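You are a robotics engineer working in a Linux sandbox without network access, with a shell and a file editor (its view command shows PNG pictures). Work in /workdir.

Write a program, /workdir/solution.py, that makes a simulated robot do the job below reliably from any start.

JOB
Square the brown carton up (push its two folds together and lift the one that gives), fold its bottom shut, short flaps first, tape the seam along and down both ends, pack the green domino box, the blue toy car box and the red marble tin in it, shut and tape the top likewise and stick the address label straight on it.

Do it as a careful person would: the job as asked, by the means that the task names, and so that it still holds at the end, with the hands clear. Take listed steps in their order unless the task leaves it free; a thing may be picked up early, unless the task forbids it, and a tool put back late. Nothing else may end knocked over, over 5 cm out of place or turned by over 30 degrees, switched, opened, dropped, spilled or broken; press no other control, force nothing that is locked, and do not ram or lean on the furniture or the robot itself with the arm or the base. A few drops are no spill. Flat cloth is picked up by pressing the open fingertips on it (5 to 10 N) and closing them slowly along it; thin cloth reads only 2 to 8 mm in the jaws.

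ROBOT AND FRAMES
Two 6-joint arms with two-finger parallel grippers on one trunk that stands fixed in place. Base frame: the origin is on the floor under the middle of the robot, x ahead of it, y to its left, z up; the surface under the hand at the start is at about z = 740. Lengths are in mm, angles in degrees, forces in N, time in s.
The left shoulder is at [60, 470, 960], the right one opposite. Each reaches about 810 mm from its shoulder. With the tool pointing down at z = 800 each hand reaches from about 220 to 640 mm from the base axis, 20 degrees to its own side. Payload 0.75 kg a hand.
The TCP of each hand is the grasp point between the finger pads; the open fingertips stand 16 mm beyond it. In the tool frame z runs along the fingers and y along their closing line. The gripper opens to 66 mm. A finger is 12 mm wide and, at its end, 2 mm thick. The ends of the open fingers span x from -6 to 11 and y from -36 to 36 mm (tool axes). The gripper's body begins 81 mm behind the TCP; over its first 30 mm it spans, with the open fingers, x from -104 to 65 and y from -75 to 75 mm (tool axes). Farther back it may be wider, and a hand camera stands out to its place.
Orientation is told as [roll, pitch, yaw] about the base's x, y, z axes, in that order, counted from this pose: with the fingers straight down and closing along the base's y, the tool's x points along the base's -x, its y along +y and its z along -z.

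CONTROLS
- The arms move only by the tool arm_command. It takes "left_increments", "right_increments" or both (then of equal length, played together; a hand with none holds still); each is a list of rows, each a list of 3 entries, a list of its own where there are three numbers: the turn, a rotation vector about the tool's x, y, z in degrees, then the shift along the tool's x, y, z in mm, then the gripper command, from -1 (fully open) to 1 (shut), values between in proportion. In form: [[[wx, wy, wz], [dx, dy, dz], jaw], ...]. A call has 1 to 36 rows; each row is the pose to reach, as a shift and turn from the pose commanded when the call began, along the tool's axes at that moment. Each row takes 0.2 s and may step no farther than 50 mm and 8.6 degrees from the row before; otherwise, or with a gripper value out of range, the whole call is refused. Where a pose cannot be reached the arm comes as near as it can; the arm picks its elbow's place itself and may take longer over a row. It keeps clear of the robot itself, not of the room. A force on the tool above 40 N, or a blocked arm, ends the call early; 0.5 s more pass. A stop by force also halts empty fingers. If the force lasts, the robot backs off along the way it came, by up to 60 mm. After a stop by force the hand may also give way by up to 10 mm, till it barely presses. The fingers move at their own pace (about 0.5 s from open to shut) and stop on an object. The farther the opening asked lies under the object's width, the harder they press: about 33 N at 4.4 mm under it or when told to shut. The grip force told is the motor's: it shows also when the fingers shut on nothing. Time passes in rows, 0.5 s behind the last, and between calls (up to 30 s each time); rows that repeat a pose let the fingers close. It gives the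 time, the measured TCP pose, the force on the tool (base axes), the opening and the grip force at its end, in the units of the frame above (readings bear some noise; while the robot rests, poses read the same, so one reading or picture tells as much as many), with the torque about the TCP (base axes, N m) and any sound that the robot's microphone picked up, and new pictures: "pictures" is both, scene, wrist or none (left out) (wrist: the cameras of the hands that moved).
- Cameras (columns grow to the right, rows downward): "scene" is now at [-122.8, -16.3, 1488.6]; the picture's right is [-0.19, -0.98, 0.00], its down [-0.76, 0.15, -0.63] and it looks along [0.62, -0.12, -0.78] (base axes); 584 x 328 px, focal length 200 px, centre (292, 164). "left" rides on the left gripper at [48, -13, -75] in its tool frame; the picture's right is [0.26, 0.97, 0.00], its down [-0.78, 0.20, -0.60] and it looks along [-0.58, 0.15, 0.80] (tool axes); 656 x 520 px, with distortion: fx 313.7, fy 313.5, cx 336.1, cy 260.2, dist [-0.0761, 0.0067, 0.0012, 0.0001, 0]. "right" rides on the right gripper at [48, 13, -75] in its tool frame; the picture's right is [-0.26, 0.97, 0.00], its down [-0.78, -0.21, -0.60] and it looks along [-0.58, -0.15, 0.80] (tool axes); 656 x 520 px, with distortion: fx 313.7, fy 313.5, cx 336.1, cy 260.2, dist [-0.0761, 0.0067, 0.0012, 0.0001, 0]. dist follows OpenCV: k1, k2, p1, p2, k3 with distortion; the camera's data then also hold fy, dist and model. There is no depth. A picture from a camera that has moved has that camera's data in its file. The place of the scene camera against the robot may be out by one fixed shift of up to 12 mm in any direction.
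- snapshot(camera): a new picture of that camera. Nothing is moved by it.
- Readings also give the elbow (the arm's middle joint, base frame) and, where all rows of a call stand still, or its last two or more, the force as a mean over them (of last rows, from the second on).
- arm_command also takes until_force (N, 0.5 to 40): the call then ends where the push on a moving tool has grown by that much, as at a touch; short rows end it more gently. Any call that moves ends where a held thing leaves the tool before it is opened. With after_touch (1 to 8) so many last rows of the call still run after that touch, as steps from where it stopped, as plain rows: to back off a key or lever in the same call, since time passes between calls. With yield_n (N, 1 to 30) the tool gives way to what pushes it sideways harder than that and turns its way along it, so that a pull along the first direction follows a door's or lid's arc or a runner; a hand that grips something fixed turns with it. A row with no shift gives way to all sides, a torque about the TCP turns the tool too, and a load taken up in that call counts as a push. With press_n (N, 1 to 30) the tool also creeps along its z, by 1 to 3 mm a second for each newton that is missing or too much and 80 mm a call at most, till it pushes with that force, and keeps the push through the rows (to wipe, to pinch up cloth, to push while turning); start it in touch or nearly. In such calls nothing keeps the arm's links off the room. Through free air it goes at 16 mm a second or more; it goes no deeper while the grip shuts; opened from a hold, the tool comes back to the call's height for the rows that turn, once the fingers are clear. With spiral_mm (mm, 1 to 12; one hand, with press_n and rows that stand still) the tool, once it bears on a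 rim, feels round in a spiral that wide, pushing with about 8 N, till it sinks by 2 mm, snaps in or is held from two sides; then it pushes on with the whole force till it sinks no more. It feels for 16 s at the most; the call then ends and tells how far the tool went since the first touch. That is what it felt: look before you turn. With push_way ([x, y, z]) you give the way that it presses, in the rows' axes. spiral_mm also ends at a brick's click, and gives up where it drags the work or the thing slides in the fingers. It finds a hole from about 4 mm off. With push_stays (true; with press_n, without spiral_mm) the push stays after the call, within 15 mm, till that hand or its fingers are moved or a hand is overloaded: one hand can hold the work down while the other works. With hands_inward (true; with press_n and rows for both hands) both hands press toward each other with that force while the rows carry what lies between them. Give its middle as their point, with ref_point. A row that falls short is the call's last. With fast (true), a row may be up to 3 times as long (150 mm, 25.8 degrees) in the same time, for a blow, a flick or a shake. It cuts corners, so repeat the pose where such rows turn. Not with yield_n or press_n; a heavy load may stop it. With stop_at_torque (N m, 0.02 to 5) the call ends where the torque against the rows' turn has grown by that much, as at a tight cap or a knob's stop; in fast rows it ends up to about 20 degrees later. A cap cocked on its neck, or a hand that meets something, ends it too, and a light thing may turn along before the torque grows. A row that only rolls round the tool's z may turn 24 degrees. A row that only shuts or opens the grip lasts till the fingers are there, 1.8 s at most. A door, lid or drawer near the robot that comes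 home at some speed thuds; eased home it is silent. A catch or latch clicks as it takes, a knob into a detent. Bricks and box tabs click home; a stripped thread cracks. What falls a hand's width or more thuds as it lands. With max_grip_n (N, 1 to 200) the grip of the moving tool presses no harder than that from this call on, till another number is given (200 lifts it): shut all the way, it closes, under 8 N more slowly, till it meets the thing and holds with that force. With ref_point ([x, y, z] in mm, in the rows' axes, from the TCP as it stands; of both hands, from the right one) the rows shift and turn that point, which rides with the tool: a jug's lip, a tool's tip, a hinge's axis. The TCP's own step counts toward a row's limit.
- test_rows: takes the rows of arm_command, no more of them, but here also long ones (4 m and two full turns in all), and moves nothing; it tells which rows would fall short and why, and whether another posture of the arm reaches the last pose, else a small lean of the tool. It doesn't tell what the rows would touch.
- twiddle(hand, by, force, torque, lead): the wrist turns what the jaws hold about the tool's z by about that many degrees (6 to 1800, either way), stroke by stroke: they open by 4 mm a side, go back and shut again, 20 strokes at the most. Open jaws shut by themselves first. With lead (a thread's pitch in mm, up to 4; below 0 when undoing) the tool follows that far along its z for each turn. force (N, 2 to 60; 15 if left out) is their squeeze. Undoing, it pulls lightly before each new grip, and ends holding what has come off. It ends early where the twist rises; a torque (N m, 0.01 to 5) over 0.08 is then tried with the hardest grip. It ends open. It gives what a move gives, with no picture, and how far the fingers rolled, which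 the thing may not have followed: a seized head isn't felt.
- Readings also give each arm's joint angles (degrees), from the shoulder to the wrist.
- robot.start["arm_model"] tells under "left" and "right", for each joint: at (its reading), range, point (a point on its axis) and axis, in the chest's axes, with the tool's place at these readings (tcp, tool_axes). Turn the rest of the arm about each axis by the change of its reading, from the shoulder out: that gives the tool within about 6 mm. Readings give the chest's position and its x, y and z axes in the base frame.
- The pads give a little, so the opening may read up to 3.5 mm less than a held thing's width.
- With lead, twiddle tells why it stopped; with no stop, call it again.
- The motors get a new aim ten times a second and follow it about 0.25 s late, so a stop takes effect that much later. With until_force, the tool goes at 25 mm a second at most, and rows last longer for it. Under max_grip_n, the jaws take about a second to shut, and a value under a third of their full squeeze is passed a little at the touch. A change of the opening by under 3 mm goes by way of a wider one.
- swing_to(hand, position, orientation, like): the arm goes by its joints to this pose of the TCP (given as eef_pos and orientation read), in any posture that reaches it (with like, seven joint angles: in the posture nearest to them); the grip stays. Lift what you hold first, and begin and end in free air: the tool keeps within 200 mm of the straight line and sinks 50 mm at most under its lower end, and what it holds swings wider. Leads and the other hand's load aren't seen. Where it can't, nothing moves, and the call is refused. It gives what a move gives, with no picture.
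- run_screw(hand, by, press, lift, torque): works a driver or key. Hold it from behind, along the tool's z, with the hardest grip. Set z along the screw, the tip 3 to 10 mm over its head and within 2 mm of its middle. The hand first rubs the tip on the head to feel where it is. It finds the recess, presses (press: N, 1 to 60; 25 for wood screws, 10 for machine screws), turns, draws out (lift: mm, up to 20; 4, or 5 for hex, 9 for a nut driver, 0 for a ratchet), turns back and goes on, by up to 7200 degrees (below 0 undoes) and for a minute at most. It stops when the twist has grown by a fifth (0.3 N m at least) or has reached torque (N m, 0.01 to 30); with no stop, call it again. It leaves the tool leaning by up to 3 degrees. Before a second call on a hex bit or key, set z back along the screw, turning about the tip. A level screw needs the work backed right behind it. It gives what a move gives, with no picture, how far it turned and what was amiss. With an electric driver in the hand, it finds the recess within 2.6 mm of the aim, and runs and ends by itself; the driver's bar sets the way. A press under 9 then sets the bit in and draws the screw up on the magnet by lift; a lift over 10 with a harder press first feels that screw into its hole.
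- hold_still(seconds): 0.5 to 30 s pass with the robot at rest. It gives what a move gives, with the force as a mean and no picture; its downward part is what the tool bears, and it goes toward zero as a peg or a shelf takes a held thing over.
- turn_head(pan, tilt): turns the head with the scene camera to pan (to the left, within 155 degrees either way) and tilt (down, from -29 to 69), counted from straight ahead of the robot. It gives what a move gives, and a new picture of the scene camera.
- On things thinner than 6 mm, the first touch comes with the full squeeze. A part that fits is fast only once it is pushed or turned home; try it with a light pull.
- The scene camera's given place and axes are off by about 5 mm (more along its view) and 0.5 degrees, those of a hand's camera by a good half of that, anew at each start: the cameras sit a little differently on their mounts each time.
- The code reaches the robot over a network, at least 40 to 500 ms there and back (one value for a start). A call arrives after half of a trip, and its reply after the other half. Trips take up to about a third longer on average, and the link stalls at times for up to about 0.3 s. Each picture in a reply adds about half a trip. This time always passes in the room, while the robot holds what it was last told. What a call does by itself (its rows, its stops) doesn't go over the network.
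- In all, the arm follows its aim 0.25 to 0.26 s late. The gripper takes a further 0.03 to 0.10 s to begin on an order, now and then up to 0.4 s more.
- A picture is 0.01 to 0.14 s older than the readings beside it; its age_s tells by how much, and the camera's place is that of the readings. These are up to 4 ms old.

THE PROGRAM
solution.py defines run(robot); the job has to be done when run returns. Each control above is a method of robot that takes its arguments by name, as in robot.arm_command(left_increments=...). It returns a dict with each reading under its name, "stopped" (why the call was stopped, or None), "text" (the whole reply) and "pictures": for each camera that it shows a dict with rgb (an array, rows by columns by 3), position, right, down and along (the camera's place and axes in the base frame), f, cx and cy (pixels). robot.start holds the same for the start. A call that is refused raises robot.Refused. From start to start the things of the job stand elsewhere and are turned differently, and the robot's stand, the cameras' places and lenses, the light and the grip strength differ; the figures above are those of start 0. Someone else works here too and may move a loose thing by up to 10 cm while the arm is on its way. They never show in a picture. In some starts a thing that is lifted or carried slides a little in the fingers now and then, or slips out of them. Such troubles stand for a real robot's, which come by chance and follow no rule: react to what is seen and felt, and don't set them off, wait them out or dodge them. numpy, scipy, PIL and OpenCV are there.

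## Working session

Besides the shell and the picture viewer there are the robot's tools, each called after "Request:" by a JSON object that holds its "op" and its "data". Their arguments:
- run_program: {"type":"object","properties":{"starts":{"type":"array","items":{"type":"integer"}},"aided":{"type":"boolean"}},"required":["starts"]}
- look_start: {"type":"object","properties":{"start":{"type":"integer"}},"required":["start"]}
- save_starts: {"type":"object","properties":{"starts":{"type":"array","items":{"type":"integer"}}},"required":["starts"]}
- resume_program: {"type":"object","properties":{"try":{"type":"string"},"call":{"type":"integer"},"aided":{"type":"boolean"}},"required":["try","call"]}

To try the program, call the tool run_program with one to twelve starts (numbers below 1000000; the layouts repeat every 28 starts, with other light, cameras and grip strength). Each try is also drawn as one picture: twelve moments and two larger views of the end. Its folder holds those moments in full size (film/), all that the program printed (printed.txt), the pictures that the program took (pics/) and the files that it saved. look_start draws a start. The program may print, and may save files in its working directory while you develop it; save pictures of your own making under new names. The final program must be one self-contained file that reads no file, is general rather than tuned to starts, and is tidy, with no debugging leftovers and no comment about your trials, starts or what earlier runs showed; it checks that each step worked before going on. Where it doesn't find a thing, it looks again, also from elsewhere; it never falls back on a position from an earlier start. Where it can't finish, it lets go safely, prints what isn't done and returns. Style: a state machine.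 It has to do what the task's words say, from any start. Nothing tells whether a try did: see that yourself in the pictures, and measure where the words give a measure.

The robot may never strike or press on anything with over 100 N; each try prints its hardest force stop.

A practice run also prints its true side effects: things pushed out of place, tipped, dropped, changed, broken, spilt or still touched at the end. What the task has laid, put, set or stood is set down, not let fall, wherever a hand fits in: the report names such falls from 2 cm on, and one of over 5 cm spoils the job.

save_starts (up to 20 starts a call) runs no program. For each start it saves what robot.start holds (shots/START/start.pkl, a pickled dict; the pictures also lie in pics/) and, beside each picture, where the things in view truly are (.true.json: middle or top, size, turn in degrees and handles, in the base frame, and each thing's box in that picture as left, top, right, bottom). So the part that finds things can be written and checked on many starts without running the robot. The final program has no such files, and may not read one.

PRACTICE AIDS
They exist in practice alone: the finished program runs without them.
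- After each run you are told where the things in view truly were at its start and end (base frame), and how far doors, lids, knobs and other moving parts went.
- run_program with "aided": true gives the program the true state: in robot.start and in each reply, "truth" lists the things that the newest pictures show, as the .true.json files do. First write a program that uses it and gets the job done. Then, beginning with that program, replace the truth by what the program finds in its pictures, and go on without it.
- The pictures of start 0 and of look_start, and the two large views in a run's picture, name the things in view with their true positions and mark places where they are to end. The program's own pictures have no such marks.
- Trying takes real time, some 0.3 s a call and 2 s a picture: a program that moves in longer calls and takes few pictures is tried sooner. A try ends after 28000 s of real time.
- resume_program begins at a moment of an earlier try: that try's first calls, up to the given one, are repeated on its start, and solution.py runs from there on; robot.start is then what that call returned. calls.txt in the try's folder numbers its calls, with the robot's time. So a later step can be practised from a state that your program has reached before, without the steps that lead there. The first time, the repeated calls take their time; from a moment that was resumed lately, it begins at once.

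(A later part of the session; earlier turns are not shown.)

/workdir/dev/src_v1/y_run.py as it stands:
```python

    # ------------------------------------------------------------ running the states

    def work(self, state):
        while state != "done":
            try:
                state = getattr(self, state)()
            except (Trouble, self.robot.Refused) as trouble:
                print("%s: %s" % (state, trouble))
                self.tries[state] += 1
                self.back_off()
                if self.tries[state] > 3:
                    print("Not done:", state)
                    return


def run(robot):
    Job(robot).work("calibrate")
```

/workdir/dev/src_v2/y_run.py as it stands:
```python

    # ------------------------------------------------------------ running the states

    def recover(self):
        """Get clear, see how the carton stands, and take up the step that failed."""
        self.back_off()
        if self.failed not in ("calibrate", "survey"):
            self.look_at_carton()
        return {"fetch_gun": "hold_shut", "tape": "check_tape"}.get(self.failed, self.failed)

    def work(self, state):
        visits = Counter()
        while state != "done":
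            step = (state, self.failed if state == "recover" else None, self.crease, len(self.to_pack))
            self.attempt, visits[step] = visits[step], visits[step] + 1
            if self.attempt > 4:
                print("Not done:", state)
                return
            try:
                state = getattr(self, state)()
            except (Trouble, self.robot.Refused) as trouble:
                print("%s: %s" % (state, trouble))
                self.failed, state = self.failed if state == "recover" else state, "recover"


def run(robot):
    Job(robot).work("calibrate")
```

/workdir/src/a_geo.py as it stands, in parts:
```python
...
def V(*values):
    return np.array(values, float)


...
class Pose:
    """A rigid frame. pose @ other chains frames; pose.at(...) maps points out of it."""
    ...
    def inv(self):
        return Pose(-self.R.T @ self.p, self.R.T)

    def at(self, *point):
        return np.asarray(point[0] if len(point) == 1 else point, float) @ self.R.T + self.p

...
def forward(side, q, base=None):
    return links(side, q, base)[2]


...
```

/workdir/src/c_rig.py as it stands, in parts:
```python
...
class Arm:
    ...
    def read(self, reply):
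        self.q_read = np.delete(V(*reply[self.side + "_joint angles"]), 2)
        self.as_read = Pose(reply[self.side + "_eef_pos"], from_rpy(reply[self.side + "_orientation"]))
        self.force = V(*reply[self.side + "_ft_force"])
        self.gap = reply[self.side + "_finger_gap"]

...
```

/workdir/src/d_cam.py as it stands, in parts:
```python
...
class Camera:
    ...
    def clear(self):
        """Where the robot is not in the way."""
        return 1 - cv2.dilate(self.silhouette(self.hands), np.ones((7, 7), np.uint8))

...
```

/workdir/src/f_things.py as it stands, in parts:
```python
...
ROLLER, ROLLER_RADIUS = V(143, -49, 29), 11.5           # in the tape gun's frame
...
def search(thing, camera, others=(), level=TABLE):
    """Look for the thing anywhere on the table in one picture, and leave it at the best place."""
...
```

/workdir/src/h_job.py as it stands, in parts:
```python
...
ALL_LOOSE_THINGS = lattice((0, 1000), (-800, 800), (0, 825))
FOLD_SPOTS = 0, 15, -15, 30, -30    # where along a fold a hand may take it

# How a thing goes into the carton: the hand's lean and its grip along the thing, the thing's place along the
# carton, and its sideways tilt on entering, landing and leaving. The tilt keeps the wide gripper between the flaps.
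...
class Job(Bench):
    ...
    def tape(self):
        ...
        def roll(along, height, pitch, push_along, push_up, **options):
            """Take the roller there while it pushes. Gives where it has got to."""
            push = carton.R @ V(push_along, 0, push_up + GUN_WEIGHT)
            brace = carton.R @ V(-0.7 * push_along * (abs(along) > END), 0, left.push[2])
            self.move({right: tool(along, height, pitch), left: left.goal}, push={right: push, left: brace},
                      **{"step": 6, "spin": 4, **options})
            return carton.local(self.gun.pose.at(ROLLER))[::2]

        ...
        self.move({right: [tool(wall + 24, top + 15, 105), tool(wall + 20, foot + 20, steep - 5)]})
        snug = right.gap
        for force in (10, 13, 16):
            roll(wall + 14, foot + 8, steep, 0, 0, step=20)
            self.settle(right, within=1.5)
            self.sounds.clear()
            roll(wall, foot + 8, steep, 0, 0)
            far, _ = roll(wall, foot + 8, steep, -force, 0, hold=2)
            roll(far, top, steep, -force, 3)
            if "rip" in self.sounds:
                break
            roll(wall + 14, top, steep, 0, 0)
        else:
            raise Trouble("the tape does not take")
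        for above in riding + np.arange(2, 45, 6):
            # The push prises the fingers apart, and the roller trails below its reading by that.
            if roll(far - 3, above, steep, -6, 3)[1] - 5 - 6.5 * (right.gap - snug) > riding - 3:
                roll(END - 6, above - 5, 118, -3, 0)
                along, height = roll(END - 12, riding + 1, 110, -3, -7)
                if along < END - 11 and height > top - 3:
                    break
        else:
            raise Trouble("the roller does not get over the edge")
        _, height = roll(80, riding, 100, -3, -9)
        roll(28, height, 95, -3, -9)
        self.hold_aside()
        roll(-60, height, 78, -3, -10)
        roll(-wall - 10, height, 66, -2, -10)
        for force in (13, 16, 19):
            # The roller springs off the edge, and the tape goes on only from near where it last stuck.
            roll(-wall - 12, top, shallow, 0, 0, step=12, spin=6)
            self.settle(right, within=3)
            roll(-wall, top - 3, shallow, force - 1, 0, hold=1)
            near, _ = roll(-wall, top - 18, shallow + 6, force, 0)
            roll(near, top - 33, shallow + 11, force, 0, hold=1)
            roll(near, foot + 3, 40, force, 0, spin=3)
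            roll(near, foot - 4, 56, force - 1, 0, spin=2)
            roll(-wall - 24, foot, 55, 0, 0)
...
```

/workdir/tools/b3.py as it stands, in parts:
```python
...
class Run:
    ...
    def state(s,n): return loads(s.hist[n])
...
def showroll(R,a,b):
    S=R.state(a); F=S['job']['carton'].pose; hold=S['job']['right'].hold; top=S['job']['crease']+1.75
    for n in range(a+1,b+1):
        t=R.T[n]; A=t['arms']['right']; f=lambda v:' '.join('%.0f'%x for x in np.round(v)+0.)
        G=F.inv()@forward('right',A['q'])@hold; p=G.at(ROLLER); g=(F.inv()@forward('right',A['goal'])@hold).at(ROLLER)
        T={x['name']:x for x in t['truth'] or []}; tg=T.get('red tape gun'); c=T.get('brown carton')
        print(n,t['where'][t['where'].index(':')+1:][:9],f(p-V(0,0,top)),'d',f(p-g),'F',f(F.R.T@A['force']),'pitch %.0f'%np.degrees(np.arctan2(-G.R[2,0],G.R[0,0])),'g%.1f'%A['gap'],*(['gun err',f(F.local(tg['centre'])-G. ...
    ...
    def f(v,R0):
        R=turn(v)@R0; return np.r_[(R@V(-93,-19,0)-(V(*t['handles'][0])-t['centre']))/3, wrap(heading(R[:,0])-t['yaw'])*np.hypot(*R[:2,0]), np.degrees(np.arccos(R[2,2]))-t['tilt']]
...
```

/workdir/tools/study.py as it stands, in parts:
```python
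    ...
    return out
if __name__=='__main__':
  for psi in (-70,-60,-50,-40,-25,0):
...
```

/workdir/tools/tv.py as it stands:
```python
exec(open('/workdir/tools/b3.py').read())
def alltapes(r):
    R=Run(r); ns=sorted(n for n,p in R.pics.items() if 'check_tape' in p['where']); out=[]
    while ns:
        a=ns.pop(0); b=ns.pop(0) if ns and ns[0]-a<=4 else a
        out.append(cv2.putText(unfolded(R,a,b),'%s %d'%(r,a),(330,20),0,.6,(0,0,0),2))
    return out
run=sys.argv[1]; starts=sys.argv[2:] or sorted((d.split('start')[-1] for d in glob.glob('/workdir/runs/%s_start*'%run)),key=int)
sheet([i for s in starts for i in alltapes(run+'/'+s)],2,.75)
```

```bash
cd /workdir && cat > tools/rd.py <<'EOF'
exec(open('/workdir/tools/b3.py').read())
def readroll(R,a):
    S=R.state(a); top=S['job']['crease']+1.75; b=min(k for k in list(R.hist)+[max(R.T)] if k>a)
    for n in range(a+1,b+1):
        t=R.T[n]; A=t['arms']['right']; f=lambda v:' '.join('%.0f'%x for x in np.round(v)+0.)
        if A['held']!='tape gun' or not re.search('roll|sett',t['where']) or 'put_' in t['where']: continue
        B=Pose(*t['things']['carton'][:2]); G=Pose(*t['things']['tape gun'][:2])
        hold=forward('right',A['q']).inv()@G; Gg=B.inv()@forward('right',A['goal'])@hold; Gr=B.inv()@G; pit=lambda G:np.degrees(np.arctan2(-G.R[2,0],G.R[0,0]))
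        print(n,t['where'][t['where'].index(':')+1:][:9],'goal',f(Gg.at(ROLLER)-V(0,0,top)),'%.0f'%pit(Gg),'| read',f(Gr.at(ROLLER)-V(0,0,top)),'| F',f(B.R.T@A['force']),'g%.1f'%A['gap'],*[e.replace('heard: ','') for e in t['extra']])
if __name__=='__main__':
    r=sys.argv[1]; R=Run(r)
    for a in [int(m) for m in re.findall(r'#(\d+) t\d+ == tape',open('/workdir/runs/%s/printed.txt'%r.replace('/','_start')).read())]:
        print(r,a); readroll(R,a)
EOF
python3 tools/rd.py 090/100; python3 tools/tv.py 090 100
```

```text
090/100 199
204 1909 roll goal 149 0 -37 135 | read 153 1 -38 | F -1 0 -3 g22.3
205 1910 sett goal 149 0 -37 135 | read 151 0 -38 | F -1 0 -5 g22.3
206 1910 sett goal 149 0 -37 135 | read 149 -1 -41 | F 1 0 -6 g22.3
207 1912 roll goal 135 0 -37 135 | read 136 0 -41 | F 10 7 -6 g22.3
208 1913 roll goal 135 0 -37 135 | read 128 1 -41 | F 10 4 -6 g23.2 rip
209 1914 roll goal 128 0 0 135 | read 122 2 -3 | F 5 1 -8 g24.4
210 1922 roll goal 125 0 13 135 | read 121 1 10 | F 3 1 -9 g24.0
211 1922 roll goal 125 0 20 135 | read 121 2 18 | F 3 2 -8 g24.0
212 1922 roll goal 125 0 25 135 | read 113 3 28 | F 1 1 -8 g21.9
213 1923 roll goal 117 0 20 118 | read 113 1 18 | F 8 7 -4 g21.9
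214 1924 roll goal 112 0 12 110 | read 104 1 14 | F 6 6 3 g21.9 snap, rip
215 1929 roll goal 80 0 11 100 | read 70 -1 11 | F 4 7 4 g22.5 rip, rip
216 1930 roll goal 28 0 11 95 | read 19 0 11 | F 3 7 6 g22.3 rip, rip
221 1932 roll goal -60 0 11 78 | read -59 0 13 | F 3 -5 6 g21.9 rip, rip, rip
222 1933 roll goal -145 5 11 66 | read -152 -3 -9 | F 5 -7 -5 g21.9 rip, rip, rip
223 1936 roll goal -147 5 0 10 | read -148 5 -5 | F 8 -6 -4 g21.9
224 1938 roll goal -135 5 -3 10 | read -125 7 -10 | F -11 7 -6 g23.5 rip
225 1939 roll goal -135 5 -18 16 | read -122 5 -25 | F -11 7 -7 g23.6
226 1940 roll goal -122 0 -33 21 | read -109 0 -41 | F -11 6 -6 g25.0
227 1941 roll goal -122 0 -42 40 | read -108 1 -45 | F -11 7 -3 g25.0 snap
228 1942 roll goal -122 0 -49 56 | read -116 3 -44 | F -10 6 1 g25.0
229 1943 roll goal -159 5 -45 55 | read -163 3 -49 | F 5 -5 -5 g24.2
090/100 276
281 1909 roll goal 149 0 -37 135 | read 150 0 -39 | F -1 -1 -2 g21.6
282 1912 roll goal 135 0 -37 135 | read 138 0 -42 | F 9 7 -6 g21.6
283 1913 roll goal 135 0 -37 135 | read 129 0 -42 | F 10 5 -6 g23.6 rip
284 1914 roll goal 129 0 0 135 | read 123 1 -4 | F 4 0 -8 g24.0
285 1922 roll goal 126 0 13 135 | read 122 1 9 | F 4 1 -9 g24.1
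286 1922 roll goal 126 0 19 135 | read 122 1 16 | F 3 1 -8 g24.0
287 1922 roll goal 126 0 25 135 | read 116 2 26 | F 0 1 -8 g21.8
288 1923 roll goal 117 0 21 118 | read 111 1 18 | F 6 8 -3 g21.8
289 1924 roll goal 112 0 12 110 | read 102 0 13 | F 6 7 3 g22.1 snap, rip
290 1929 roll goal 80 0 12 100 | read 71 -1 12 | F 4 6 5 g22.5 rip
291 1930 roll goal 28 0 12 95 | read 19 -1 12 | F 3 6 6 g22.9 rip, rip
296 1932 roll goal -60 0 12 78 | read -59 2 14 | F 4 -4 6 g21.7 rip, rip, rip
297 1933 roll goal -145 5 12 66 | read -153 -3 -9 | F 5 -7 -7 g21.7 rip, rip, rip
298 1936 roll goal -147 5 0 10 | read -149 5 -5 | F 7 -7 -2 g21.7
299 1938 roll goal -135 5 -3 10 | read -125 6 -11 | F -11 6 -7 g23.8 rip
300 1939 roll goal -135 5 -18 16 | read -122 5 -26 | F -11 7 -5 g23.8
301 1940 roll goal -122 0 -33 21 | read -110 0 -42 | F -12 7 -7 g25.0
302 1941 roll goal -122 0 -42 40 | read -108 1 -44 | F -9 6 -4 g25.0 snap
303 1942 roll goal -122 0 -49 56 | read -116 3 -44 | F -10 6 -1 g25.0
304 1943 roll goal -159 5 -45 55 | read -162 4 -48 | F 5 -6 -5 g24.3
090/100 350
355 1909 roll goal 149 0 -37 135 | read 151 1 -39 | F -1 0 -2 g21.7
356 1910 sett goal 149 0 -37 135 | read 149 0 -37 | F -1 -2 -4 g21.7
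357 1912 roll goal 135 0 -37 135 | read 136 -1 -41 | F 9 7 -6 g21.7
358 1913 roll goal 135 0 -37 135 | read 129 0 -40 | F 11 6 -5 g23.1 rip
359 1914 roll goal 129 0 0 135 | read 122 1 -2 | F 4 1 -8 g24.0
360 1922 roll goal 126 0 13 135 | read 122 1 13 | F 6 5 -6 g24.1 rip
361 1922 roll goal 126 0 19 135 | read 119 2 22 | F 1 0 -6 g24.1
362 1922 roll goal 126 0 25 135 | read 117 3 28 | F 1 1 -8 g22.4
363 1923 roll goal 118 0 21 118 | read 113 1 17 | F 7 9 -2 g21.7
364 1924 roll goal 112 0 13 110 | read 101 1 13 | F 6 6 4 g21.9 rip
365 1929 roll goal 80 0 11 100 | read 70 -1 11 | F 4 6 4 g22.2 rip
366 1930 roll goal 28 0 11 95 | read 18 -1 11 | F 3 7 5 g22.4 rip, rip
371 1932 roll goal -60 0 11 78 | read -61 1 13 | F 3 -4 7 g21.8 rip, rip, rip, rip
372 1933 roll goal -145 5 11 66 | read -153 -3 -9 | F 5 -6 -6 g21.9 rip, rip
373 1936 roll goal -147 5 0 10 | read -149 4 -6 | F 8 -7 -2 g21.9
374 1938 roll goal -135 5 -3 10 | read -125 6 -10 | F -11 8 -7 g23.6 rip
375 1939 roll goal -135 5 -18 16 | read -122 5 -25 | F -12 8 -7 g23.6
376 1940 roll goal -122 0 -33 21 | read -111 0 -42 | F -12 8 -7 g24.9
377 1941 roll goal -122 0 -42 40 | read -109 1 -45 | F -10 7 -3 g25.2 snap
378 1942 roll goal -122 0 -49 56 | read -117 4 -45 | F -11 6 -1 g24.9
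379 1943 roll goal -159 5 -45 55 | read -163 4 -48 | F 6 -7 -6 g24.1
```

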